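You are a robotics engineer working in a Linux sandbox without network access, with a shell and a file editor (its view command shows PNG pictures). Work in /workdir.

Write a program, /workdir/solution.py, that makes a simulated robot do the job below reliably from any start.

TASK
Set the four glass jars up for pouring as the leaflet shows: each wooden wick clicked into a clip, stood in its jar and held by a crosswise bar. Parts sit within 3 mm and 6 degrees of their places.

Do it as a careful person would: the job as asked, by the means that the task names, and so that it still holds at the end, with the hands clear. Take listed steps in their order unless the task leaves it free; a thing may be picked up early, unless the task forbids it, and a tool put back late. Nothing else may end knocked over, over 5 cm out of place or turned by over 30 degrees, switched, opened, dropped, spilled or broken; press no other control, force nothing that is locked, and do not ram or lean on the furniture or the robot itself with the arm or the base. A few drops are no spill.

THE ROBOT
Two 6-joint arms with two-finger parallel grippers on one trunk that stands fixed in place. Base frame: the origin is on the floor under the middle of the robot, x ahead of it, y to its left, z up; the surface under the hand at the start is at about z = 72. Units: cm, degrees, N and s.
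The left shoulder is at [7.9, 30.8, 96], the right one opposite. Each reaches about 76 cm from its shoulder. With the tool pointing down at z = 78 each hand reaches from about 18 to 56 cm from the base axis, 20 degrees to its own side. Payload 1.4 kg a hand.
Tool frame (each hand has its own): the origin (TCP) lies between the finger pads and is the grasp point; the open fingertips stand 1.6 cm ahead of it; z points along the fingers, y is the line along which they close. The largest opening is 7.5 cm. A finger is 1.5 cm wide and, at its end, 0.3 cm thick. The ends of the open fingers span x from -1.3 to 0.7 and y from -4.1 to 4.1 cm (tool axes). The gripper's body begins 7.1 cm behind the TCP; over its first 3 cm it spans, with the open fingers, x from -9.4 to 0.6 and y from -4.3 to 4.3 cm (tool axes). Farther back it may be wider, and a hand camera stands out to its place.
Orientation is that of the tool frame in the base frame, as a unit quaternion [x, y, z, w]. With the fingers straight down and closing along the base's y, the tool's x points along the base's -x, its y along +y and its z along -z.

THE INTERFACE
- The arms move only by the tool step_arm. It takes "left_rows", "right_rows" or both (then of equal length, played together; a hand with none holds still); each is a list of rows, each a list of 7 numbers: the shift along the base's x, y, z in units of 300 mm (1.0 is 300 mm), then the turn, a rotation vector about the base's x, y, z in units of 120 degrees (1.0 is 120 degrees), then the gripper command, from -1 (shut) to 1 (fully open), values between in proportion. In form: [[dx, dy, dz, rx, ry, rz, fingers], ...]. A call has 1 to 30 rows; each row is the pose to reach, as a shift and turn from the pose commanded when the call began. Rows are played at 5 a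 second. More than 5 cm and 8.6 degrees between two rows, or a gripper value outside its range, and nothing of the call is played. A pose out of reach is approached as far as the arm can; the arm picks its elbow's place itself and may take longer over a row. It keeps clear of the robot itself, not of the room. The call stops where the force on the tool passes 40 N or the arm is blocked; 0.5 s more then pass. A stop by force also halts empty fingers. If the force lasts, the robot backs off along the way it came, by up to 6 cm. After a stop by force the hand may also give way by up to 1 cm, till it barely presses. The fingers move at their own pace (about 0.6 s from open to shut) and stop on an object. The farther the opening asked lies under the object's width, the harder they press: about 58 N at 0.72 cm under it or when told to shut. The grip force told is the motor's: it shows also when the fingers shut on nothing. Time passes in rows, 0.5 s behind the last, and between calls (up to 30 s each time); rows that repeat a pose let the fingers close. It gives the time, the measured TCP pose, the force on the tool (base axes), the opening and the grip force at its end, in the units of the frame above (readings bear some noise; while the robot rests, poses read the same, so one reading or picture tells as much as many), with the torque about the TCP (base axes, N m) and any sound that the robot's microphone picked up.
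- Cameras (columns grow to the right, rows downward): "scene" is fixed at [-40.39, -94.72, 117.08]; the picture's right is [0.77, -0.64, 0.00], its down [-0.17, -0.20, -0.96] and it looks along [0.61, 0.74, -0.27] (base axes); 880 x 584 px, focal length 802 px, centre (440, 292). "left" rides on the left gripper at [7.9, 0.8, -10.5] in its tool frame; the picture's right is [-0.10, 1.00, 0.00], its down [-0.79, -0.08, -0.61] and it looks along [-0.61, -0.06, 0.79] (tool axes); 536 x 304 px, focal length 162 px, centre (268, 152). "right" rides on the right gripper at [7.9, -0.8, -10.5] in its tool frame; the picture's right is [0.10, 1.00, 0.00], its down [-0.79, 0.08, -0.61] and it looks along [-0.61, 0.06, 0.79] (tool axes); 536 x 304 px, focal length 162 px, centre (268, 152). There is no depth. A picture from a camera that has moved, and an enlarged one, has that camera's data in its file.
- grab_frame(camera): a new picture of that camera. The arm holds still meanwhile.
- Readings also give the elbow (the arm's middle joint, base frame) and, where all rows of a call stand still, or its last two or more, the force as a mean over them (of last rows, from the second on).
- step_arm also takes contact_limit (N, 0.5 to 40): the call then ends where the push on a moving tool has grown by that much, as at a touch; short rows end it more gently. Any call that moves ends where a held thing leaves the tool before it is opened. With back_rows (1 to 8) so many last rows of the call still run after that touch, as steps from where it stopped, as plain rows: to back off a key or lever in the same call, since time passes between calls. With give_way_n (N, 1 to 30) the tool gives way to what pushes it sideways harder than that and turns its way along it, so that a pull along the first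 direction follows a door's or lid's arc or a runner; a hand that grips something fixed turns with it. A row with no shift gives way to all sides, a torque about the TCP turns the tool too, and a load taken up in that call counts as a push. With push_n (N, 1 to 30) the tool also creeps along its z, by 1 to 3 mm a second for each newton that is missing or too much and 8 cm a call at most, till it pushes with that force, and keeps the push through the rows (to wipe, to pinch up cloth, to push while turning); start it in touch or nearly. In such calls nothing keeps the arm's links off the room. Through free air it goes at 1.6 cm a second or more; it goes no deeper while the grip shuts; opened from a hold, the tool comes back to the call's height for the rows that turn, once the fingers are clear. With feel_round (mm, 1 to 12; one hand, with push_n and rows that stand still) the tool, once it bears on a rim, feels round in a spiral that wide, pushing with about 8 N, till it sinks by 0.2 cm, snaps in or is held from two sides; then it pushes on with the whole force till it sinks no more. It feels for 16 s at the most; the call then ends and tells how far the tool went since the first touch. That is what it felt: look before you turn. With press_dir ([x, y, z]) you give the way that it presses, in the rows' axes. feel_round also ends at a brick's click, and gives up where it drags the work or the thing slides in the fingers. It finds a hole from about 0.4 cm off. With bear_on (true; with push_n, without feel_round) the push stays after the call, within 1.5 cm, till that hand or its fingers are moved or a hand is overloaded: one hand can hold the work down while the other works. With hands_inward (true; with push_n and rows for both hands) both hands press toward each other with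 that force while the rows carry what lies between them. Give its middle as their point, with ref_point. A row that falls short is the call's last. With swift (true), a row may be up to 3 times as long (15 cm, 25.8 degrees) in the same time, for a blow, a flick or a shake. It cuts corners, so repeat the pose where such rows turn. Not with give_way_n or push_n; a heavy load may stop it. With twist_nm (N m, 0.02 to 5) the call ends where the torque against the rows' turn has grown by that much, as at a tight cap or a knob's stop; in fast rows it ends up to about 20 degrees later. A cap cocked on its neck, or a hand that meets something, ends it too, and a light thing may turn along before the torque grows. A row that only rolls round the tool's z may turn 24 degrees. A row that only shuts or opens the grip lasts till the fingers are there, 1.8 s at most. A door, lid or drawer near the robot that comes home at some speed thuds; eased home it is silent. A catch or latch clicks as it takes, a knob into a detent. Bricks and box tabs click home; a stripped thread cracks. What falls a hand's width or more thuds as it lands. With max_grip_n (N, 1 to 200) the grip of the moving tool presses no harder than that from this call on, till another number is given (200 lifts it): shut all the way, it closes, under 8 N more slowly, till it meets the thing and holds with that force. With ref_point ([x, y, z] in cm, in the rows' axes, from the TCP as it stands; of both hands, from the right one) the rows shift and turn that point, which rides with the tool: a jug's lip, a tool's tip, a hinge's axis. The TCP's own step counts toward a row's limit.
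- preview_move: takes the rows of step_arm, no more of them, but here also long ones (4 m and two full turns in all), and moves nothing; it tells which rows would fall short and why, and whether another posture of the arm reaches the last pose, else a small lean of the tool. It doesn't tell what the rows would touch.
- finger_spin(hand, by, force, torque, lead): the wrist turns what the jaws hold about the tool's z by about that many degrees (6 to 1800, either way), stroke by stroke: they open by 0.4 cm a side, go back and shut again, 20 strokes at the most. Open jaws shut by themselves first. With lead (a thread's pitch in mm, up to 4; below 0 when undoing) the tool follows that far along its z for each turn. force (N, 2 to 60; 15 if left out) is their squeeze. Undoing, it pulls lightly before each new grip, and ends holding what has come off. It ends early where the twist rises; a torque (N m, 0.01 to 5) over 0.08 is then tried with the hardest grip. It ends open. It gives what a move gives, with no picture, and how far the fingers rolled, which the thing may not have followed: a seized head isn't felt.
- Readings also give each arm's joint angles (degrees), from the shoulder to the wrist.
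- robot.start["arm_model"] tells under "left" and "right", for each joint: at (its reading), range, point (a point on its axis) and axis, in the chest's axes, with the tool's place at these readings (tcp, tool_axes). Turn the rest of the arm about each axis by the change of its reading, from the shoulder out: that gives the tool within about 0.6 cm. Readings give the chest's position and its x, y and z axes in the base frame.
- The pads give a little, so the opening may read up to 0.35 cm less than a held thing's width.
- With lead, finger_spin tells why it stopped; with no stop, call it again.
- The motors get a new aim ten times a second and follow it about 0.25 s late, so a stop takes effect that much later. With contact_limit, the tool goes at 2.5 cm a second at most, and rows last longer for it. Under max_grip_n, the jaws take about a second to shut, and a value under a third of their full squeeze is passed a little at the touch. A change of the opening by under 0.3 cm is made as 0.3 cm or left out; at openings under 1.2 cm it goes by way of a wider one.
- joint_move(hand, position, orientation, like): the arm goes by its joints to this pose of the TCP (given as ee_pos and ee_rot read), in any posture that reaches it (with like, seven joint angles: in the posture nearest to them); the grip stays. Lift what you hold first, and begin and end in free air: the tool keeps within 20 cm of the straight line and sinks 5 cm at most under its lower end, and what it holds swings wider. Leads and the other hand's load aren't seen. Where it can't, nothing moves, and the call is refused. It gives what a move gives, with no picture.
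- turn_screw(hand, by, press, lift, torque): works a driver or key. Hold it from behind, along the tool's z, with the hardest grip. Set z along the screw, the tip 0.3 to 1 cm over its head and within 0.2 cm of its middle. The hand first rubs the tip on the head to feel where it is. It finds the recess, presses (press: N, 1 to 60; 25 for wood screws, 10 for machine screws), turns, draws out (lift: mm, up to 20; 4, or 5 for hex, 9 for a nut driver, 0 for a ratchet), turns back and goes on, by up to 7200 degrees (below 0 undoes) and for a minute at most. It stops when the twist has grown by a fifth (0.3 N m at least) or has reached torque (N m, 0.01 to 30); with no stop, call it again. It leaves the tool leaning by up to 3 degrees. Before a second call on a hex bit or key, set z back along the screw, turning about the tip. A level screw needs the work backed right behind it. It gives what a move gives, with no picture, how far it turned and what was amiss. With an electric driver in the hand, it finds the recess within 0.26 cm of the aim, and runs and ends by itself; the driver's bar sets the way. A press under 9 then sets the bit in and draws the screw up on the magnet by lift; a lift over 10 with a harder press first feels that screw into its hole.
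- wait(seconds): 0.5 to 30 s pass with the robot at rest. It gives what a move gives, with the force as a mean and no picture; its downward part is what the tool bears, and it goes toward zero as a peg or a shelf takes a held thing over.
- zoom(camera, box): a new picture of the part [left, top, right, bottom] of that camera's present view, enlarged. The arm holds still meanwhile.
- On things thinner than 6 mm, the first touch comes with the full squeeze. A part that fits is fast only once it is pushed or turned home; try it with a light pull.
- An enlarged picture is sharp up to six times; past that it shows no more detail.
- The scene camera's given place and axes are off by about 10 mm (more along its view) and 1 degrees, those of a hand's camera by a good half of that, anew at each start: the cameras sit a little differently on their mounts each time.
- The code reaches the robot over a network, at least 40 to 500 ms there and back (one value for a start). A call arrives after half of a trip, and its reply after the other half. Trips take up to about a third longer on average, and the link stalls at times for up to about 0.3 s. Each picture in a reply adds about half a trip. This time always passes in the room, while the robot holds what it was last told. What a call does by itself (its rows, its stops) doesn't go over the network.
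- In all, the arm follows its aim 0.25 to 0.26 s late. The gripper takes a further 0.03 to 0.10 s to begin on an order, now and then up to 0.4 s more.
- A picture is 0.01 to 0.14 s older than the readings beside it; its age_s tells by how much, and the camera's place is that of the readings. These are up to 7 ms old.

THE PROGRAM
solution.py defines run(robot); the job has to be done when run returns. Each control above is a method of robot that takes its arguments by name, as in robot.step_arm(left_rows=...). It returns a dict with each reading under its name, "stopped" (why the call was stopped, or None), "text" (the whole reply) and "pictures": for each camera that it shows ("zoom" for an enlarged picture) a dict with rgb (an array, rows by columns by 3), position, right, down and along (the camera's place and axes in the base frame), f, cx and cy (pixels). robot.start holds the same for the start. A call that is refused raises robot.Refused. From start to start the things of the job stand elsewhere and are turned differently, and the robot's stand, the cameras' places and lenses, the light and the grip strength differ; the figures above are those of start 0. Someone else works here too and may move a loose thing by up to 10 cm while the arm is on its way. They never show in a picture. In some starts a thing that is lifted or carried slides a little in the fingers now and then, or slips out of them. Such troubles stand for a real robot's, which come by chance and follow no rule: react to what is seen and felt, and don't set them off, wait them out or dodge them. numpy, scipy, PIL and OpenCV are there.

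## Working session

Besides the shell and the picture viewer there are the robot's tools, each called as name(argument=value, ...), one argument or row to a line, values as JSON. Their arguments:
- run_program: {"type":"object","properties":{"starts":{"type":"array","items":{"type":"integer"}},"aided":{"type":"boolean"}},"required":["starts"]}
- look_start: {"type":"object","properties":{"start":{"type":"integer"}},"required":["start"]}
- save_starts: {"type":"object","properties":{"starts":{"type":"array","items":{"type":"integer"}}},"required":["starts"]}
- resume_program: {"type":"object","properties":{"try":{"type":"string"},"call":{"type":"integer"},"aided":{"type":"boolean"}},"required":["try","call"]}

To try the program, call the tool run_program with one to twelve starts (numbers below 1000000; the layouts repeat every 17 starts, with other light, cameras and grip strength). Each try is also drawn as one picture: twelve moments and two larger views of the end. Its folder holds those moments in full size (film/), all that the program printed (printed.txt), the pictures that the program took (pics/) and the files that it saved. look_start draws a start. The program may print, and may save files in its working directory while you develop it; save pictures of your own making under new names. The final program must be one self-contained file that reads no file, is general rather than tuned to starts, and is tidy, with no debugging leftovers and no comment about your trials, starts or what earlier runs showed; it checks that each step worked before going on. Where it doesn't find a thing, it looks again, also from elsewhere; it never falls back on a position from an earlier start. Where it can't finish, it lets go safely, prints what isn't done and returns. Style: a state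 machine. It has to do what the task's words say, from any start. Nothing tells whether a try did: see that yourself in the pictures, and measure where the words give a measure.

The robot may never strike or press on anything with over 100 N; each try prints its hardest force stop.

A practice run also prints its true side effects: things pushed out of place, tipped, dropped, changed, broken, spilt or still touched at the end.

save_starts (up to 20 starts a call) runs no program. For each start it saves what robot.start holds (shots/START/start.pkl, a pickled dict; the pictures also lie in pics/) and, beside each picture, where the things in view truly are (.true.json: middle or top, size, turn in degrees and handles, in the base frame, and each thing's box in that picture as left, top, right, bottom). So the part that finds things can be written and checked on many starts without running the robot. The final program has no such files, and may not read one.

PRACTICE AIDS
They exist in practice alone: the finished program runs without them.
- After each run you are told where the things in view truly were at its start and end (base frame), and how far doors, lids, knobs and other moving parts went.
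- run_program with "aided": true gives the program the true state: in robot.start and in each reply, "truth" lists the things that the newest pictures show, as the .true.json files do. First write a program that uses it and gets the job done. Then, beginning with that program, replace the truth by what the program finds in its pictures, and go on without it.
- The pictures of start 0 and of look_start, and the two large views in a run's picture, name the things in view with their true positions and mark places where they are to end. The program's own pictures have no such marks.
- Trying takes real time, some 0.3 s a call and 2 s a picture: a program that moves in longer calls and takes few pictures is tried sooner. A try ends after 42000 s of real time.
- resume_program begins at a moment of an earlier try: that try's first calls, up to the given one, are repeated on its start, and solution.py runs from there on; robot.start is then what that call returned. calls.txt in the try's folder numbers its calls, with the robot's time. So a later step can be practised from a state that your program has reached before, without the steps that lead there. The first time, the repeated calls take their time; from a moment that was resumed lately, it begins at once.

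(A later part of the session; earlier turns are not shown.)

```bash
cd /workdir && cat -n src/job.py | sed -n 300,600p
```

```text
   300	        return self.search
   301	
   302	    def search(self):
   303	        """Look for things near a clue, or else where such things lie, each time from elsewhere."""
   304	        scene, count = self.scene, self.searches[self.step]
   305	        self.searches[self.step] += 1
   306	        mat, jig = apply(scene.kit.place, Kit.MIDDLE), scene.jig.place[:3, 3] - 4 * X
   307	        tray = apply(scene.jig.place, (-8, 0, 0)) + 22 * Y
   308	        centres = [tray, tray, jig] if self.kind is JAR else [mat, (mat + jig) / 2, jig]
   309	        centre = centres[count % 3] if self.clue is None else self.clue
   310	        centre, self.clue = centre + turn(Z, 140 * count) @ X * min(count, 4), None
   311	        self.overlook(centre, 36 - 3 * (count % 4))
   312	        self.anchor(scene.bases(centre)[0], 3)
   313	        loads = [self.hand.load.kind] if self.hand.load else []
   314	        kinds = [JAR] if self.kind is JAR else [STALK] * (scene.missing(STALK) > len(loads)) + [BAR, CLIP]
   315	        for kind in (JAR,) if self.kind is JAR else (STALK, WICK, BAR):
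   316	            self.sight.visit_homes(self.hand, centre, kind)
   317	        self.sight.scan(self.hand, centre, kinds)
   318	        return self.resume
   319	
   320	    def resume(self):
   321	        if self.clue is not None:
   322	            return self.search
   323	        return self.deliver if self.hand.load else self.choose
   324	
   325	    def fetch(self):
   326	        """Take a thing that stands free."""
   327	        hand, thing, kind, scene = self.hand, self.thing, self.thing.kind, self.scene
   328	        planned = thing.place
   329	        self.travel(thing.hover(self.grasp), self.grasp.opening)
   330	        on_tray = kind is JAR and scene.beside_jig(thing.middle) > 3
   331	        if not on_tray:
   332	            self.sight.orient(hand, thing.middle, 2.5)
   333	        self.see(thing, 2.5)
   334	        if on_tray and tilt(thing.place) < 5:
   335	            thing.place = hand.level(thing.place, TABLE + TRAY)
   336	            scene.stands.append(thing.place)
   337	        if np.linalg.norm(gap(planned, thing.place) / np.repeat([2.2, 0.35], 3)) > 1:
   338	            self.clue = np.r_[thing.middle[:2], TABLE]
   339	            return self.resume
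   340	        if np.linalg.norm(gap(hand.place, thing.hover(self.grasp)) / np.repeat([0.4, 0.04], 3)) > 1:
   341	            hand.go(thing.hover(self.grasp), speed=10)
   342	            self.see(thing, 0.8)
   343	        hand.go(thing.place @ self.grasp.tool)
   344	        self.steer(lambda: Z / 2, lambda: apply(thing.place @ self.grasp.tool, Z / 2), 0.15 if kind is STALK else 0.2,
   345	                   lambda: self.see(thing))
   346	        self.take()
   347	        hand.go(raised(hand.place, kind.lift), speed=5)
   348	        return self.deliver
   349	
   350	    def pull(self):
   351	        """Draw a wick out of the rack, square to its slot."""
   352	        hand, wick, kit = self.hand, self.thing, self.scene.kit
   353	        goal, point = wick.place @ self.grasp.tool, apply(inverse(self.grasp.tool), 2 * Z)
   354	        self.travel(raised(goal, WICK.hover), self.grasp.opening)
   355	        self.anchor(kit, 2.5)
   356	        hand.go(raised(goal, WICK.hover - 0.6), speed=8)
   357	        self.anchor(kit)
   358	        hand.go(goal)
   359	        self.anchor(kit)
   360	        if np.linalg.norm(gap(hand.place, goal)[3:]) > math.radians(1.0):
   361	            hand.go(goal)
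   362	        self.steer(lambda: point, lambda: apply(wick.place, 2 * Z), 0.1, lambda: self.anchor(kit))
   363	        self.take()
   364	        gripped = hand.q
   365	        hand.go(raised(hand.place, 4.5), speed=4, free=False)
   366	        if not self.sight.anchor(hand, kit) or hand.carried[2, 3] < wick.place[2, 3] + 2.8:
   367	            hand.follow(np.linspace(hand.q, gripped, 9)[1:], free=False)
   368	            hand.grip(self.grasp.opening)
   369	            hand.load = None
   370	            self.scene.things.append(wick)
   371	            raise Trouble("the wick did not come out of the rack")
   372	        return self.deliver
   373	
   374	    def deliver(self):
   375	        """See what is held and send it on: a wick to a clip, the rest to the pocket or to a spot for the other hand."""
   376	        hand, thing, planner = self.hand, self.thing, self.planner
   377	        if thing.kind in (WICK, STALK):
   378	            self.sight.see_load(hand)
   379	            kind = STALK if self.sight.clip_on(hand) > (0.42 if thing.kind is STALK else 0.6) else WICK
   380	            if kind is not thing.kind:
   381	                self.recast(kind)
   382	        self.see_load()
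   383	        patient = self.rounds[self.step] <= self.PATIENCE
   384	        if thing.kind is WICK:
   385	            return self.click if patient else self.abandon
   386	        direct, self.target = math.inf, None
   387	        ready = thing.kind is self.kind and (thing.kind is not BAR or self.scene.seated(STALK, self.pocket))
   388	        if patient and ready and len(thing.tried) % 3 < 2:
   389	            direct, self.target = planner.seating(hand, thing, hand.hold, self.pocket)
   390	        note('seating', direct)  #D
   391	        if direct < Planner.RELAY + 0.5:
   392	            return self.install
   393	        relay, spot = planner.relaying(hand, thing, hand.hold, self.pocket)
   394	        note('relaying', relay)  #D
   395	        if direct < relay + Planner.RELAY:
   396	            return self.install
   397	        if spot is None:
   398	            raise Trouble(f"there is no place for the {thing.kind.name}")
   399	        self.target = spot
   400	        return self.set_down
   401	
   402	    def click(self):
   403	        """Push the wick into a clip till it snaps."""
   404	        hand, scene = self.hand, self.scene
   405	        cost, place, clip = self.planner.clicking(hand, self.thing, hand.hold, scene.ready_clips() or scene.loose(CLIP))
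   406	        if math.isinf(cost):
   407	            self.rounds[self.step] += 1
   408	            return self.search
   409	        clip.place = place
   410	        self.travel(self.over_clip(clip, 3.4))
   411	        self.sight.orient(hand, clip.middle, 2.5)
   412	        self.see(clip, 2.5)
   413	        if tilt(clip.place) > 10:
   414	            raise Trouble("the clip does not lie flat")
   415	        self.sight.see_tip(hand)
   416	        self.see_load()
   417	        hand.heard, presses = "", 0
   418	        for attempt in range(7):
   419	            hand.go(self.over_clip(clip, 1.9), speed=5)
   420	            if "snap" in hand.heard or presses == 2:
   421	                break
   422	            if self.thread(clip, attempt):
   423	                presses += 1
   424	                self.press()
   425	        if "snap" not in hand.heard:
   426	            clip.tried.append(hand.grasp)
   427	            raise Trouble("the wick did not click")
   428	        self.recast(STALK)
   429	        hand.go(self.over_clip(clip, 3), speed=5)
   430	        return self.deliver
   431	
   432	    def set_down(self):
   433	        """Stand the load on a free spot. A spot at which this fails is not used again."""
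   434	        hand, thing, scene, point = self.hand, self.thing, self.scene, self.target[:3, 3]
   435	        scene.blocked.append(self.target)
   436	        self.travel(hand.bringing(raised(self.target, thing.kind.lift)))
   437	        self.sight.orient(hand, point, 2.5)
   438	        self.see_load()
   439	        hand.go(hand.bringing(raised(self.target, 0.5)))
   440	        if not self.settle(self.target, 0.7, lambda: self.sight.orient(hand, point)):
   441	            raise Trouble(f"the {thing.kind.name} does not come down on the table")
   442	        self.let_go()
   443	        self.see(thing, 1.2 if hand.grasp.release is None else 3.0)
   444	        scene.blocked.pop()
   445	        thing.tried = []
   446	        return self.choose
   447	
   448	    def install(self):
   449	        """Put the load in its place at the pocket."""
   450	        hand, thing, kind, jig, seat = self.hand, self.thing, self.thing.kind, self.scene.jig, self.target
   451	
   452	        def over(height):
   453	            return hand.bringing(raised(seat, height))
   454	
   455	        def measure():
   456	            self.anchor(jig)
   457	
   458	        stalk = self.scene.at_pocket(STALK, self.pocket)
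   459	        if kind is BAR and self.amiss([stalk], over(kind.approach)):
   460	            raise Trouble("the wick does not stand ready for its bar")
   461	        self.travel(over(kind.approach))
   462	        self.anchor(jig, 2.5)
   463	        self.see_load()
   464	        hand.go(over(kind.entry + 0.6))
   465	        if kind is JAR:
   466	            down = self.plug(seat, kind.entry, measure)
   467	        elif kind is STALK:
   468	            self.steer(self.foot, lambda: seat[:3, 3], 0.4, measure)
   469	            hand.go(over(0.6))
   470	            down = self.settle(seat, 0.11, measure)
   471	        else:
   472	            self.steer(self.foot, lambda: apply(stalk.place, Stalk.HEIGHT * Z), 0.13, measure)
   473	            hand.go(over(1.0), speed=3, free=False)
   474	            down = self.plug(seat, Bar.SLAB, measure)
   475	        if not down:
   476	            raise Trouble(f"the {kind.name} does not go down to its place")
   477	        thing.pocket = self.pocket
   478	        self.let_go()
   479	        return self.inspect
   480	
   481	    def inspect(self):
   482	        """See that the thing sits at its place, and that a bar holds its wick."""
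   483	        hand, thing, scene = self.hand, self.thing, self.scene
   484	        if thing.kind is JAR:
   485	            self.anchor(scene.jig)
   486	            amiss = not self.check(thing)
   487	        else:
   488	            self.posts[self.pocket] = hand, inverse(scene.jig.place) @ hand.place
   489	            amiss = self.amiss(scene.inserts(self.pocket), hand.place)
   490	        if amiss:
   491	            thing.done = False
   492	            raise Trouble(f"the {thing.kind.name} does not sit right")
   493	        return self.choose
   494	
   495	    def review(self):
   496	        """Look the whole work over once more; what is amiss is done again."""
   497	        scene = self.scene
   498	        self.reviewed = True
   499	        for pocket, (self.hand, post) in sorted(self.posts.items()):
   500	            if scene.seated(BAR, pocket) and self.amiss(scene.inserts(pocket), scene.jig.place @ post):
   501	                scene.at_pocket(BAR, pocket).done = self.reviewed = False
   502	        return self.choose
   503	
   504	    def recover(self):
   505	        """After trouble: see what the hand still holds, and get it clear."""
   506	        hand, trouble = self.hand, self.trouble
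   507	        self.rounds[self.step] += 1
   508	        if self.rounds[self.step] > self.PATIENCE + 8 or self.scene.jig is None:
   509	            return self.finish
   510	        if self.thing:
   511	            self.thing.tried.append(self.grasp)
   512	        hand.relax()
   513	        if hand.load and not isinstance(trouble, Slip):
   514	            hand.go(raised(hand.place, 4), speed=4, free=False)
   515	            if self.holds():
   516	                if self.rounds[self.step] > self.PATIENCE + 4:
   517	                    return self.abandon
   518	                return self.relocate if isinstance(trouble, Astray) else self.resume
   519	        if hand.load:
   520	            hand.load.place = hand.carried
   521	            self.lose(hand.load)
   522	            hand.load = None
   523	        hand.grip(min(max(hand.opening, hand.width + 1.2, 2.4), Arm.FULL))
   524	        hand.go(raised(hand.place, max(TABLE + 15 - hand.place[2, 3], 1)), speed=7)
   525	        return self.relocate if isinstance(trouble, Astray) else self.resume
   526	
   527	    def relocate(self):
   528	        """Look for the jig or the mat from farther off; it may have been moved."""
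   529	        base, count = self.trouble.base, self.rounds[self.step]
   530	        centre = apply(base.place, Kit.MIDDLE if base.kind is KIT else (0, 0, 0))
   531	        self.overlook(centre + turn(Z, 140 * count) @ X * 4)
   532	        self.hand.offset = np.zeros(3)
   533	        if not self.sight.anchor(self.hand, base, 3):
   534	            place = self.sight.discover(self.hand, base.kind, base.place, (12, 12))
   535	            if place is None:
   536	                raise Astray(base)
   537	            self.scene.move_base(base, place)
   538	        return self.resume
   539	
   540	    def abandon(self):
   541	        """Lower the load onto what lies under it and let go."""
   542	        hand, foot = self.hand, self.hand.carried[:3, 3]
   543	        hand.go(raised(hand.place, self.scene.floor(self.thing.kind, foot) - foot[2]), speed=4, free=False)
   544	        self.let_go()
   545	        return self.choose
   546	
   547	    def finish(self):
   548	        """Get the hands clear and tell what is not done."""
   549	        for hand in self.hands if self.scene.jig else ():
   550	            with suppress(Trouble, self.refused):
   551	                self.park(hand)
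   552	        undone = [f"{kind.name} at pocket {pocket + 1}" for kind, pocket in self.STEPS if not self.scene.seated(kind, pocket)]
   553	        print("not done: " + ", ".join(undone) if undone else "all four jars are set up")
   554	
   555	
   556	def run(robot):
   557	    robot = Spy(robot)  #D
   558	    Job(robot).run()
```

```bash
cd /workdir && cat -n src/sight.py
```

```text
     1	
     2	
     3	class Sight:
     4	    """Finds the things with the hands' cameras and keeps the scene and the hands' poses true."""
     5	    GOOD = 0.52
     6	    THREADED = Threaded()
     7	
     8	    def __init__(self, scene):
     9	        self.scene, self.latest = scene, None
    10	
    11	    def look(self, hand, points=None, margin=1.0, hide=()):
    12	        """A picture without the hand's load."""
    13	        load = [apply(hand.carried, hand.load.kind.shape.corners)] if hand.load else []
    14	        self.latest = hand.look(points, margin, load + list(hide))
    15	        return self.latest
    16	
    17	    def shape_of(self, kind, place):
    18	        """What shows of a thing at this pose."""
    19	        scene = self.scene
    20	        if kind is JIG:
    21	            return Jig([thing.pocket for thing in scene.things if thing.kind is JAR and thing.pocket is not None])
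    22	        if kind is JAR and distances(apply(place, Z), scene.jig.place, JIG.bulk) == 0:
    23	            return Jig.JAR
    24	        if kind is STALK and any(thing.kind is BAR and apart(thing.place, place) < 1 for thing in scene.things):
    25	            return self.THREADED
    26	        return kind.shape
    27	
    28	    def discover(self, hand, kind, guess, half):
    29	        """Search widely for the jig or the mat. Gives its pose, or None."""
    30	        view, shape = self.look(hand), self.shape_of(kind, guess)
    31	        yaws = range(-48, 49, 4) if kind is JIG else range(-24, 25, 4)
    32	        fits = candidates(view, shape, guess, (3, 3, 1.5, 4, 4, 5), half, yaws, 14, 0.7)
    33	        for fit in fits if kind is KIT else ():
    34	            grid = np.mgrid[Kit.NEAR + 1:-2:1.0, 1 - Kit.SIDE:Kit.SIDE:1.0, MAT:1].reshape(3, -1).T
    35	            pixels = view.project(apply(fit.place, grid))
    36	            blue = view.warmth(pixels[view.shows(pixels)]) < 0
    37	            fit.score *= min(1.0, 0.35 + blue.sum() / max(len(blue), 100))
    38	        fit = best(fits)
    39	        show('discover', view, (shape, fit.place))  #D
    40	        note('discover', kind.name, fit.score, fit.count, pz(fit.place), np.sort([f.score for f in fits])[-4:])  #D
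    41	        return hand.level(fit.place, TABLE) if fit.score > 0.58 and tilt(fit.place) < 9 else None
    42	
    43	    def anchor(self, hand, base, half=0.0):
    44	        """Mend the hand's pose by the jig or the mat. False if too little of it is seen.
    45	
    46	        Both have a repeating pattern, so a fit must be the better the farther it would move the hand.
    47	        """
    48	        def mended(fit):
    49	            return base.place @ inverse(fit.place) @ hand.place
    50	
    51	        def worth(fit):
    52	            step = gap(hand.place, mended(fit))
    53	            likely = apart(hand.told, mended(fit)) < 4.5 and np.linalg.norm(step[3:]) < 0.14
    54	            return likely * fit.score - 0.04 * max(np.linalg.norm(step[:3]) - 1, 0)
    55	
    56	        fronts = [thing.corners for thing in self.scene.things
    57	                  if thing.pocket is not None and (thing.kind is BAR or base.kind is KIT)]
    58	        view, shape = self.look(hand, base.corners, 1.5, fronts), self.shape_of(base.kind, base.place)
    59	        fits = [locate(view, shape, base.place, base.kind.spread, wide, (-4, 0, 4)) for wide in {0.0, half}]
    60	        if max(map(worth, fits)) < 0.6:
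    61	            fits += candidates(view, shape, base.place, base.kind.spread, 4.0, (-6, -3, 0, 3, 6), 8, 0.4)
    62	        fit = max(fits, key=worth)
    63	        show('anchor', view, (shape, fit.place))  #D
    64	        note('anchor', hand.side, base.kind.name, fit.score, fit.count, deg(gap(hand.place, mended(fit))), 'fix', deg(np.r_[hand.offset, hand.twist]))  #D
    65	        if worth(fit) < 0.5:
    66	            return False
    67	        hand.mend(mended(fit))
    68	        return True
    69	
    70	    def orient(self, hand, point, half=0.0):
    71	        """Mend the hand's pose by what lies nearer to a point, the jig or the mat, or else by the other."""
    72	        return any(self.anchor(hand, base, half) for base in self.scene.bases(point))
    73	
    74	    def tie(self, hand, other, post):
    75	        """The hand knows the mat; the other hand has found the jig from the point post. Make the two agree.
    76	
    77	        A hand's place is read well, but not its turn, so the line between the two hands tells how all is turned.
    78	        """
    79	        scene, view = self.scene, self.look(hand)
    80	        fit = locate(view, JIG.shape, scene.jig.place, JIG.spread, 5.0, range(-9, 10, 3), 6)
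    81	        flat = upright(*fit.place[:2, 3], TABLE, heading(fit.place))
    82	        show('tie', view, (JIG.shape, fit.place)); note('tie', fit.score, deg(gap(scene.jig.place, fit.place)))  #D
    83	        if fit.score > 0.6:
    84	            place = track([view], JIG.shape, flat, (2, 2, 0.02, 0.05, 0.05, 3), (6, 3, 2), fit.place).place
    85	            agree = scene.jig.place @ inverse(upright(*place[:2, 3], TABLE, heading(place)))
    86	            seen, read = (between(post, point) for point in (apply(agree, hand.place[:3, 3]), hand.told[:3, 3]))
    87	            swing = read @ inverse(seen)
    88	            note('swing', pz(swing), 'left over', gap(swing @ agree @ hand.place, hand.told)[:3])  #D
    89	            for who, base, change in ((other, scene.jig, swing), (hand, scene.kit, swing @ agree)):
    90	                who.mend(change @ who.place)
    91	                scene.move_base(base, change @ base.place)
    92	
    93	    def rest(self, view, kind, fit):
    94	        """Try whether a thing that fits badly lies in another way: flat, leaning or on its side."""
    95	        thing, least = Thing(kind, fit.place), max(fit.score + 0.06, 0.6)
    96	        flat = upright(0, 0, max(self.scene.floor(kind, thing.middle) - MAT / 2, TABLE + MAT / 2), heading(fit.place))
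    97	        rests = [] if thing.fallen and kind is not BAR else [np.eye(4)] * (tilt(fit.place) > 4) + kind.slants
    98	        rests += kind.falls if thing.fallen or kind is BAR else []
    99	        for rest in rests if fit.score < 0.7 else ():
   100	            for yaw in (0, 180):
   101	                guess = Thing(kind, flat @ pose(turn(Z, yaw)) @ rest)
   102	                place = shift(*(thing.middle - guess.middle)[:2], 0) @ guess.place
   103	                other = best(candidates(view, kind.shape, place, kind.spread, 1.1 + kind.bulk[3] / 10, (-8, 0, 8), 2))
   104	                if other.score > least:
   105	                    fit, least = other, other.score
   106	        return fit
   107	
   108	    def flatten(self, view, kind, shape, fit):
   109	        """A small thing's tilt and distance show poorly: have it stand flat if that fits as well."""
   110	        height = self.scene.floor(kind, fit.place[:3, 3])
   111	        if kind is JAR or tilt(fit.place) > (18 if kind is BAR else 8) or abs(fit.place[2, 3] - height) > 0.6:
   112	            return fit
   113	        flat = upright(*fit.place[:2, 3], height, heading(fit.place))
   114	        level = track([view], shape, flat, (1, 1, 0.02, 0.5, 0.5, 5), (4, 2, 2), fit.place)
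   115	        note('  flatten', fit.score, level.score, pz(fit.place), pz(level.place))  #D
   116	        return level if level.score > fit.score - 0.05 else fit
   117	
   118	    def find(self, hand, thing, half=0.4, least=GOOD):
   119	        """See a thing again, within half of where it was. False if it is not there."""
   120	        kind, view = thing.kind, self.look(hand, thing.corners, 0.5 + half)
   121	        shape = self.shape_of(kind, thing.place)
   122	        fit = locate(view, shape, thing.place, kind.spread, half, (0,) if kind is JAR else (-5, 0, 5))
   123	        fit = self.flatten(view, kind, shape, self.rest(view, kind, fit) if half > 1 else fit)
   124	        show('find ' + kind.name, view, (shape, fit.place))  #D
   125	        note('find', kind.name, fit.score, fit.count, deg(gap(thing.place, fit.place)), 'at', pz(fit.place))  #D
   126	        if fit.score > least:
   127	            thing.place = fit.place
   128	        return fit.score > least
   129	
   130	    def see_load(self, hand):
   131	        """See how the load sits in the fingers, in which it may have slid. False if it is not seen there."""
   132	        kind, square = hand.load.kind, hand.squared()
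   133	        corners, edge_on = apply(hand.carried, kind.shape.corners), kind in (WICK, STALK)
   134	        view, shape = hand.look(np.vstack([corners, corners - Z]), 1.0), self.shape_of(kind, hand.carried)
   135	        spread = (0.15, 0.1, 0.15, 0.7, 1.0, 0.7) if edge_on else (0.4, 0.15, 0.4, 1.5, 3, 1.5)
   136	        fit = track([view], shape, hand.place @ square, spread, (10, 6, 3, 2), hand.carried, hand.place)
   137	        if fit.score < 0.62 and kind is not WICK:
   138	            slides = [shift(x, 0, z) for x in (-0.5, 0.5) for z in (-0.5, 0, 0.5, 1)]
   139	            slides += [pose(turn(Y, angle)) for angle in (-12, -8, -4, 4, 8, 12)]
   140	            guesses = [raised(hand.place @ square, -drop) for drop in (-0.5, 0.5, 1, 1.5, 2, 2.5)]
   141	            guesses += [] if edge_on else [hand.place @ slide @ square for slide in slides]
   142	            other = best([track([view], shape, guess, spread, (10, 6, 3, 2), None, hand.place) for guess in guesses])
   143	            fit = other if other.score > fit.score + 0.05 else fit
   144	        show('load', view, (shape, fit.place))  #D
   145	        note('load', kind.name, fit.score, fit.count, deg(gap(hand.carried, fit.place)), 'in hand', deg(gap(inverse(hand.grasp.tool), inverse(hand.place) @ fit.place)), 'width', hand.width)  #D
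   146	        if fit.score > 0.45:
   147	            hand.held = inverse(hand.place) @ fit.place
   148	        return fit.score > 0.45
   149	
   150	    def see_tip(self, hand):
   151	        """See by where the wood ends whether the held wick has slid. Against other wood that does not show."""
   152	        zs, view = np.arange(4.0, -2.6, -0.03), hand.look(apply(hand.carried, [4 * Z, -2.6 * Z]), 1.0)
   153	        edge = Wick.HALF * np.sign(apply(inverse(hand.carried), view.eye[:3, 3])[0])
   154	        grid = np.stack(np.broadcast_arrays(edge, np.array([-0.3, 0.3, -0.07, 0, 0.07]), zs[:, None]), -1)
   155	        pixels = view.project(apply(hand.carried, grid))
   156	        behind, middle = (part.max(1) for part in np.split(view.warmth(pixels), [2], 1))
   157	        wood = np.median(middle[:60])
   158	        votes = np.sign(middle - (behind + wood) / 2 + 0.08) * (view.shows(pixels).all(1) & (behind < wood - 0.25))
   159	        end = 1 + np.cumsum(votes).argmax()
   160	        show('tip', view, (WICK.shape, hand.carried)); note('tip', zs[end - 1], votes[:end][-15:].sum(), votes[end:][:15].sum())  #D
   161	        if votes[:end][-15:].sum() > 12 and votes[end:][:15].sum() < -12 and abs(zs[end]) > 0.45:
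   162	            hand.correct(zs[end] * Z)
   163	
   164	    def wick_in(self, clip):
   165	        """How far the wick in a clip's slit lies off its middle, by where the wood ends. None if that is not seen."""
   166	        view, xs = self.latest, np.arange(0.2, 1.05, 0.01)
   167	        side = np.sign(apply(inverse(clip.place), view.eye[:3, 3])[0])
   168	        grid = np.stack(np.broadcast_arrays(side * xs[:, None], np.linspace(-0.04, 0.04, 5), Clip.REST), -1)
   169	        warmth = view.warmth(view.project(apply(clip.place, grid))).mean(1)
   170	        drops = np.convolve(warmth, np.sign(np.arange(-5, 6)) / 5, "valid")
   171	        return side * (xs[5 + drops.argmax()] - 0.63) if drops.max() > 0.12 else None
   172	
   173	    def clip_on(self, hand):
   174	        """How well a clip is seen on the foot of the held wick."""
   175	        view = hand.look(apply(hand.carried, CLIP.shape.corners), 1.0)
   176	        fit = best([track([view], CLIP.shape, hand.carried @ shift(x, 0, z), (0.2, 0.2, 0.2, 2, 2, 2), (8, 4, 2))
   177	                    for x in (-0.25, 0, 0.25) for z in (-0.3, 0, 0.2)])
   178	        show('clip on', view, (CLIP.shape, fit.place)); note('clip on', hand.load.kind.name, fit.score, deg(gap(hand.carried, fit.place)))  #D
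   179	        return fit.score
   180	
   181	    def survey(self, hand, centre):
   182	        """(picture, middle, half size) for each quarter of the table round a point, and for the whole."""
   183	        parts = [(centre + (x, y, 0), (7, 10)) for x in (-6, 6) for y in (-9, 9)] + [(centre, (14, 20))]
   184	        shots = [(self.look(hand, middle + rectangle(-x, x, -y, y, 0), 2.8), middle, (x, y))
   185	                 for middle, (x, y) in parts]
   186	        for shot in shots:  #D
   187	            show('survey', shot[0])  #D
   188	        note('survey centre', centre)  #D
   189	        return shots
   190	
   191	    def spot(self, shots, kind, rest):
   192	        """Fits of things of one kind that lie in one way; rest is their pose on the ground."""
   193	        rough, fits, views, shape = [], [], [shot[0] for shot in shots], kind.shape
   194	        yaws = range(0, 360 if tilt(rest) > 45 else 1 if kind is JAR else 180, kind.step)
   195	        for view, middle, half in shots:
   196	            guess = upright(*middle[:2], TABLE + MAT / 2, 0) @ rest
   197	            cell = 1.2 * max(shape.cell, 1.2 / float(view.scale(apply(guess, shape.middle))))
   198	            rough += sweep(view, shape, guess, half, yaws, cell, 8)
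   199	        for start in sorted(rough, key=lambda fit: -fit.score)[:24]:
   200	            middle, corners = apply(start.place, shape.middle), apply(start.place, shape.corners)
   201	            if any(np.linalg.norm(middle - apply(f.place, shape.middle)) < 2 and f.score > 0.68 for f in fits):
   202	                continue
   203	            view = max(views, key=lambda v: v.shows(v.project(corners)).mean() + v.f / 1e4)
   204	            fit = track([view], shape, start.place, kind.spread, (7, 4, 2))
   205	            fit = polish(view, shape, fit, start.place, kind.spread)
   206	            if fit.score > 0.4:
   207	                fits.append(self.flatten(view, kind, shape, self.rest(view, kind, fit)))
   208	        return sorted((fit for fit in fits if fit.score > 0.56), key=lambda fit: -fit.score)
   209	
   210	    def scan(self, hand, centre, kinds):
   211	        """Enter all things of these kinds that lie round a point."""
   212	        scene, shots = self.scene, self.survey(hand, centre)
   213	        for kind in kinds:
   214	            seen = []
   215	            for rest in [np.eye(4), *kind.falls]:
   216	                for fit in self.spot(shots, kind, rest):
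   217	                    middle = Thing(kind, fit.place).middle
   218	                    if len(seen) < 4 and all(distances(middle, thing.place, kind.bulk) > 0.5 for thing in seen):
   219	                        seen += filter(None, [scene.enter(kind, fit.place)])
   220	                        note('scan', kind.name, fit.score, pz(fit.place))  #D
   221	                if scene.missing(kind) <= 0:
   222	                    break
   223	            unseen = sorted(set(scene.loose(kind)) - set(seen), key=lambda t: np.linalg.norm(t.middle - centre))
   224	            for thing in unseen[:max(-scene.missing(kind), 0)]:
   225	                scene.things.remove(thing)
   226	            show('scan', shots[4][0], *[(kind.shape, t.place) for t in seen])  #D
   227	
   228	    def visit_homes(self, hand, centre, kind):
   229	        """Look for a missing thing in the rack or at the pockets near a point."""
   230	        for place in self.scene.homes(kind):
   231	            thing = Thing(kind, place)
   232	            if self.scene.missing(kind) > 0 and apart(place, pose(None, centre)) < 14:
   233	                if self.find(hand, thing, 1.2, 0.62):
   234	                    self.scene.enter(kind, thing.place)
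```

```bash
cd /workdir && cat -n src/arm.py && cat -n src/hand.py
```

```text
     1	
     2	
     3	class Trouble(Exception):
     4	    """A step did not come out as it should."""
     5	
     6	
     7	class Slip(Trouble):
     8	    """The held thing has left the fingers."""
     9	
    10	
    11	class Astray(Trouble):
    12	    """The jig or the mat is not seen where it was."""
    13	
    14	    def __init__(self, base):
    15	        super().__init__(f"the {base.kind.name} is not seen where it was")
    16	        self.base = base
    17	
    18	
    19	class Arm:
    20	    """One arm. Its soft joints stick, so every move is led by the joints' friction."""
    21	    LEADS = np.radians([[0.38, 0.8, 0.8, 0.5, 0.8, 0.75], [-0.36, -1.9, -0.75, -0.95, -0.7, -0.76]])
    22	    STIFFNESS = np.array([80.0, 80.0, 80.0, 40.0, 10.0, 10.0])
    23	    LEAST = np.radians([0.03, 0.05, 0.05, 0.05, 0.05, 0.1])
    24	    BACK = math.radians(0.6)
    25	    ROW = np.repeat([30, math.radians(120)], 3)
    26	    FULL = 7.5
    27	
    28	    def __init__(self, robot, side):
    29	        self.robot, self.side = robot, side
    30	        self.chain = Chain(robot.start, side)
    31	        self.leads, self.wrist_lead = self.LEADS.copy(), math.radians(-1.1)
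    32	        self.offset, self.twist = np.zeros(3), np.zeros(3)
    33	        self.read(robot.start)
    34	        self.aim_q, self.adrift = self.q.copy(), False
    35	        self.opening, self.heard = self.FULL, ""
    36	
    37	    def read(self, reply):
    38	        side = self.side
    39	        seen = pose(Rotation.from_quat(reply[side + "_ee_rot"]).as_matrix(), reply[side + "_ee_pos"])
    40	        q = np.radians(reply[side + "_joint angles"])[Chain.USED]
    41	        tool, jacobian, _ = self.chain.state(q)
    42	        weight = np.array([1 / 0.012] * 3 + [1 / 0.0008] * 3)
    43	        a = np.vstack([jacobian * weight[:, None], np.eye(6) / 0.0006])
    44	        self.q = q + np.linalg.lstsq(a, np.r_[gap(tool, seen) * weight, np.zeros(6)], rcond=None)[0]
    45	        self.width = reply[side + "_width"]
    46	        self.force = np.array(reply[side + "_contact_force"], float)  #D
    47	
    48	    def fix(self, q):
    49	        """How far the true pose of the tool lies from the one that the angles q tell."""
    50	        return np.r_[self.offset, self.chain.state(q)[1][3:, 3:] @ self.twist]
    51	
    52	    def place_at(self, q):
    53	        return moved(self.chain.forward(q), self.fix(q))
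    54	
    55	    @property
    56	    def place(self):
    57	        return self.place_at(self.q)
    58	
    59	    @property
    60	    def told(self):
    61	        """The pose of the tool by the motors alone."""
    62	        return self.chain.forward(self.q)
    63	
    64	    def mend(self, place):
    65	        """The tool is now known to stand at this pose."""
    66	        tool, jacobian, _ = self.chain.state(self.q)
    67	        step = gap(tool, place)
    68	        self.offset, self.twist = step[:3], np.linalg.solve(jacobian[3:, 3:], step[3:])
    69	
    70	    def solve(self, goal, q=None):
    71	        if q is None:
    72	            q = self.chain.solve(goal, Chain.REST)[0]
    73	        return self.chain.solve(moved(goal, -self.fix(q)), q)
    74	
    75	    def halve(self, first, last):
    76	        """Joint angles from first to last, in steps that are short enough for a row."""
    77	        step = gap(self.chain.forward(first), self.chain.forward(last))
    78	        if np.linalg.norm(step[:3]) < 4.7 and np.linalg.norm(step[3:]) < 0.14:
    79	            return [last]
    80	        return self.halve(first, (first + last) / 2) + self.halve((first + last) / 2, last)
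    81	
    82	    def rejoin(self):
    83	        """After a move that fell short the robot's aim is not known: name one where the arm stands."""
    84	        self.aim_q = self.q + self.lead(0)
    85	        aim, like = self.chain.forward(self.aim_q), np.zeros(7)
    86	        like[Chain.USED] = np.degrees(self.q)
    87	        with suppress(self.robot.Refused):
    88	            self.read(self.robot.joint_move(hand=self.side, position=aim[:3, 3].tolist(), like=like.tolist(),
    89	                                            orientation=Rotation.from_matrix(aim[:3, :3]).as_quat().tolist()))
    90	            self.adrift = False
    91	
    92	    def play(self, aims, opening=None, **options):
    93	        """Play a list of joint aims, one a row."""
    94	        if self.adrift:
    95	            self.rejoin()
    96	        self.opening = self.opening if opening is None else opening
    97	        grip = np.clip(2 * self.opening / self.FULL - 1, -1, 1)
    98	        steps = [q for ends in zip([self.aim_q] + aims, aims) for q in self.halve(*ends)]
    99	        for first in range(0, len(steps), 30):
   100	            origin, batch = self.chain.forward(self.aim_q), steps[first:first + 30]
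   101	            rows = [[*gap(origin, self.chain.forward(q)) / self.ROW, grip] for q in batch]
   102	            reply = self.robot.step_arm(**{self.side + "_rows": np.array(rows).tolist()}, **options)
   103	            self.read(reply)
   104	            self.heard += str(reply.get("heard") or "")
   105	            self.aim_q = self.q.copy() if reply["stopped"] else batch[-1]
   106	            if reply["stopped"]:
   107	                trouble = Slip if "left the tool" in reply["stopped"] else Trouble
   108	                raise trouble(f"the {self.side} arm {reply['stopped']}")
   109	            if "out of reach" in reply["text"]:
   110	                self.adrift = True
   111	                raise Trouble(f"the {self.side} arm fell short of its aim")
   112	
   113	    def line(self, goals, speed):
   114	        """Joint angles, one set a row, along straight lines through the goals."""
   115	        path, first = [], self.q
   116	        for goal in goals:
   117	            last = self.solve(goal, self.solve(goal)[0])[0]
   118	            start = self.place_at(first)
   119	            way = goal[:3, 3] - start[:3, 3]
   120	            length = max(np.linalg.norm(way), np.abs(last - first).max() * 22)
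   121	            count = max(2, math.ceil(length / speed * 6.5))
   122	            for s in np.arange(1, count + 1) / count:
   123	                s = 0.5 * s + 0.5 * s * s * (3 - 2 * s)
   124	                q = first + (last - first) * s
   125	                path.append(self.solve(pose(self.place_at(q)[:3, :3], start[:3, 3] + way * s), q)[0])
   126	            first = last
   127	        return path
   128	
   129	    def lead(self, push):
   130	        """How far the aims must lie off the joints to move them that way; 0 leaves a joint slack."""
   131	        return self.leads.mean(0) + push * (self.leads[0] - self.leads[1]) / 2
   132	
   133	    def learn(self, push, miss):
   134	        for row, way in zip(self.leads, (1, -1)):
   135	            row -= np.clip(miss, -0.008, 0.008) * np.where(push == way, 0.45, 0.1 * np.abs(push))
   136	        self.leads = np.clip(self.leads, self.LEADS - 0.025, self.LEADS + 0.025)
   137	
   138	    def follow(self, path, opening=None, free=True):
   139	        """Lead the sticking joints along a path and leave them slack at its end; learn from free moves."""
   140	        path = np.array([self.q] + list(path))
   141	        push, aims, mark = np.zeros(6), [], path[0].copy()
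   142	        for i in range(1, len(path)):
   143	            ahead = path[min(i + 1, len(path) - 1)] - mark
   144	            going = np.abs(ahead) > self.LEAST
   145	            push = np.where(going, np.sign(ahead), push)
   146	            mark = np.where(going, path[i], mark)
   147	            if i == 1:
   148	                aims.append(path[0] + self.lead(0.8 * push))
   149	            aims.append(path[i] + self.lead(push))
   150	        self.play(aims + [aims[-1], path[-1] + self.lead(0)], opening)
   151	        note('  miss', np.degrees(self.q - path[-1]), push, gap(self.place_at(path[-1]), self.place)[:3], self.force)  #D
   152	        if free:
   153	            self.learn(push, self.q - path[-1])
   154	
   155	    def go(self, *goals, speed=6.0, **options):
   156	        self.follow(self.line(goals, speed), **options)
   157	
   158	    def motions(self, point):
   159	        """How a point that rides with the tool moves with each joint."""
   160	        tool, jacobian, _ = self.chain.state(self.q)
   161	        return jacobian[:3] + np.cross(jacobian[3:].T, tool[:3, :3] @ point).T
   162	
   163	    def miss(self, point, target, landing):
   164	        """How far a point of the tool lies beside the target: now, or once the shoulder has lowered it."""
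   165	        way = apply(self.place, point) - target
   166	        arc = self.motions(point)[:, 1]
   167	        return (way - arc * way[2] / arc[2] * landing)[:2]
   168	
   169	    def trim(self, point, target, within, landing):
   170	        """Bring a point of the tool over the target by the base joint and the wrist, which move finest.
   171	
   172	        The wrist jumps as it breaks loose, so it always backs off first and comes in from the same side.
   173	        """
   174	        base, wrist = np.eye(6)[[0, 3]]
   175	        extra = 0.0
   176	        for _ in range(4):
   177	            motions, error = self.motions(point), self.miss(point, target, landing)
   178	            if np.linalg.norm(error) < within:
   179	                return
   180	            flat = (motions[:2] - np.outer(motions[:2, 1], motions[2]) / motions[2, 1] * landing)[:, [0, 3]]
   181	            steps = -np.linalg.solve(flat, error)
   182	            swing, bend = steps * (np.abs(steps) * np.linalg.norm(flat, axis=0) > 0.6 * within)
   183	            start, goal, way = self.q, self.q + swing * base + bend * wrist, np.sign(swing) * base
   184	            extra *= extra * swing > 0
   185	            back = start + self.lead(0.8 * way)
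   186	            if bend and bend > -self.BACK:
   187	                back += wrist * (bend + self.BACK + self.lead(1.5)[3] - self.lead(0)[3])
   188	            aim = goal + self.lead(way) + extra * base + bool(bend) * wrist * (self.wrist_lead - self.lead(0))
   189	            self.play([back, back, aim, aim, goal + self.lead(0)])
   190	            self.wrist_lead -= bool(bend) * 0.5 * np.clip(self.q[3] - goal[3], -0.007, 0.007)
   191	            extra += np.sign(swing) * math.radians(0.08) * (abs(self.q[0] - start[0]) < 0.3 * abs(swing))
   192	            note('  trim', error, np.degrees([swing, bend]), np.degrees(self.q - start), np.degrees(self.wrist_lead))  #D
   193	
   194	    def land(self, point, height, force=2.0):
   195	        """Lower a point of the tool to a height by the shoulder alone, and on with a light force."""
   196	        sink, shoulder = -self.motions(point)[2, 1], np.eye(6)[1]
   197	        angle = max(apply(self.place, point)[2] - height, 0.0) / sink + sink / 100 / self.STIFFNESS[1] * force
   198	        aims = [self.q + self.lead(shoulder) + shoulder * part for part in np.linspace(0, angle, 3 + int(angle / 0.006))]
   199	        self.play(aims + aims[-1:])
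   200	
   201	    def bear(self, q, point, forces):
   202	        """Press a point of the tool down, with one force a row. Only the shoulder is led; the rest stick."""
   203	        each = -self.motions(point)[2] / 100 / self.STIFFNESS
   204	        self.play([q + each * force + self.lead(np.eye(6)[1]) for force in forces])
   205	
   206	    def relax(self):
   207	        self.play([self.q + self.lead(0)] * 2)
   208	
   209	    def grip(self, opening, rows=4, **options):
   210	        self.play([self.aim_q] * rows, opening, **options)
     1	
     2	
     3	class Hand(Arm):
     4	    """An arm with its camera, and the thing that it holds (load) by a grasp, at a pose in the tool frame (held)."""
     5	    WRIST = (-4.3, 0.0, -24.0)
     6	
     7	    def __init__(self, robot, side):
     8	        super().__init__(robot, side)
     9	        self.wide = View(robot.start["pictures"][side])
    10	        self.mount = inverse(self.place) @ self.wide.eye
    11	        self.shoulder = np.r_[self.chain.points[0, :2], self.chain.points[1, 2]]
    12	        self.load, self.grasp, self.held = None, None, None
    13	
    14	    def look(self, points=None, margin=1.0, hide=()):
    15	        """A picture, enlarged so that it just holds the points, without the gripper and the bodies to hide."""
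    16	        eye = self.place @ self.mount
    17	        if points is None:
    18	            picture = self.robot.grab_frame(camera=self.side)["pictures"][self.side]
    19	        else:
    20	            self.wide.eye, size = eye, self.wide.size
    21	            pixels = self.wide.project(points).reshape(-1, 2)
    22	            pad = margin * float(self.wide.scale(np.reshape(points, (-1, 3)).mean(0)))
    23	            low, high = np.clip(pixels.min(0) - pad, 0, size), np.clip(pixels.max(0) + pad, 0, size)
    24	            half = size / 2 * np.clip(np.max((high - low) / size), 1 / 6, 1)
    25	            middle = np.clip((low + high) / 2, half, size - half)
    26	            box = np.r_[middle - half, middle + half].tolist()
    27	            picture = self.robot.zoom(camera=self.side, box=box)["pictures"]["zoom"]
    28	        view = View(picture, eye)
    29	        if hide is not None:
    30	            for corners in [apply(self.place, block) for block in gripper_blocks(self.width)] + list(hide):
    31	                view.hide(corners)
    32	        return view
    33	
    34	    def calibrate(self):
    35	        """Find how the camera sits on the hand from the outlines of the open fingers."""
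    36	        pivot = pose(None, self.mount[:3, 3])
    37	        shape, spread = Fingers(self.width, pivot[:3, 3]), (0.7,) * 6
    38	        views = [self.look(apply(self.place @ pivot, shape.points), 1.0, None)]
    39	        views += [self.look(apply(self.place, (-0.5, side * self.width / 2, 0.0)), 3.2, None) for side in (-1, 1)]
    40	        for view in views:
    41	            view.eye = self.mount
    42	        fits = [track(views[:1], shape, pivot, spread, (12,), shift(x, y, 0) @ pivot)
    43	                for x in np.arange(-1, 1.1, 0.5) for y in np.arange(-1.5, 1.6, 0.5)]
    44	        fits = sorted(fits, key=lambda fit: -fit.score)[:4]
    45	        fit = best([track(views[:1], shape, pivot, spread, (8, 4, 2), fit.place) for fit in fits])
    46	        fit = track(views, shape, pivot, spread, (4, 2, 2), fit.place)
    47	        note('calibrate', self.side, fit.score, deg(gap(pivot, fit.place)))  #D
    48	        if fit.score > 0.5:
    49	            self.mount = pivot @ inverse(fit.place) @ self.mount
    50	        return fit.score > 0.5
    51	
    52	    def level(self, seen, height):
    53	        """A thing seen at this pose stands upright at this height: mend the hand's pose. Gives the thing's."""
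    54	        before = self.place
    55	        after = pose(rot(np.cross(seen[:3, 2], Z)) @ before[:3, :3], before[:3, 3])
    56	        thing = after @ inverse(before) @ seen
    57	        self.mend(raised(after, height - thing[2, 3]))
    58	        return upright(*thing[:2, 3], height, heading(thing))
    59	
    60	    def squared(self):
    61	        """The held pose without what flat pads rule out: it can only slide and turn in their plane."""
    62	        square = inverse(self.grasp.tool)
    63	        return moved(square, gap(square, self.held) * (1, 0, 1, 0, 1, 0))
    64	
    65	    def correct(self, way):
    66	        """The load lies so far from where it was thought to lie."""
    67	        self.held = inverse(self.place) @ pose(None, way) @ self.carried
    68	
    69	    def ground(self, height):
    70	        """The load rests at this height, so it lies that much nearer or farther along the line of sight."""
    71	        foot, eye = self.carried[:3, 3], (self.place @ self.mount)[:3, 3]
    72	        self.correct((eye - foot) * (height - foot[2]) / (eye[2] - foot[2]))
    73	
    74	    @property
    75	    def carried(self):
    76	        """The pose of the load."""
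    77	        return self.place @ self.held
    78	
    79	    @property
    80	    def hold(self):
    81	        """The grasp as it has come out."""
    82	        return replace(self.grasp, tool=inverse(self.held))
    83	
    84	    def bringing(self, place):
    85	        """The pose of the tool that puts the load at this pose."""
    86	        return place @ inverse(self.held)
    87	
    88	    def bearing(self, place):
    89	        return math.degrees(math.atan2(*(place[:2, 3] - self.shoulder[:2])[::-1]))
    90	
    91	    def aside(self, place):
    92	        """How far a pose of the tool is turned from the way that the arm points."""
    93	        return abs(wrap(heading(place) + 180 - self.bearing(place)))
    94	
    95	    def stretch(self, place):
    96	        """How far the wrist lies from the shoulder at a pose of the tool."""
    97	        return float(np.linalg.norm(apply(place, self.WRIST) - self.shoulder))
    98	
    99	    def strain(self, place):
   100	        """How awkward a pose of the tool is for the arm; infinite if it is out of reach."""
   101	        if self.stretch(place) > 54:
   102	            return math.inf
   103	        q, left = self.chain.solve(place, Chain.REST)
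   104	        room = np.degrees(np.minimum(q - self.chain.limits[:, 0], self.chain.limits[:, 1] - q))
   105	        if left > 0.05 or room.min() < 5 or room[2] < 28:
   106	            return math.inf
   107	        return float(np.sum((np.maximum(np.array([25, 25, 64, 25, 25, 25]) - room, 0) / 18) ** 2))
```

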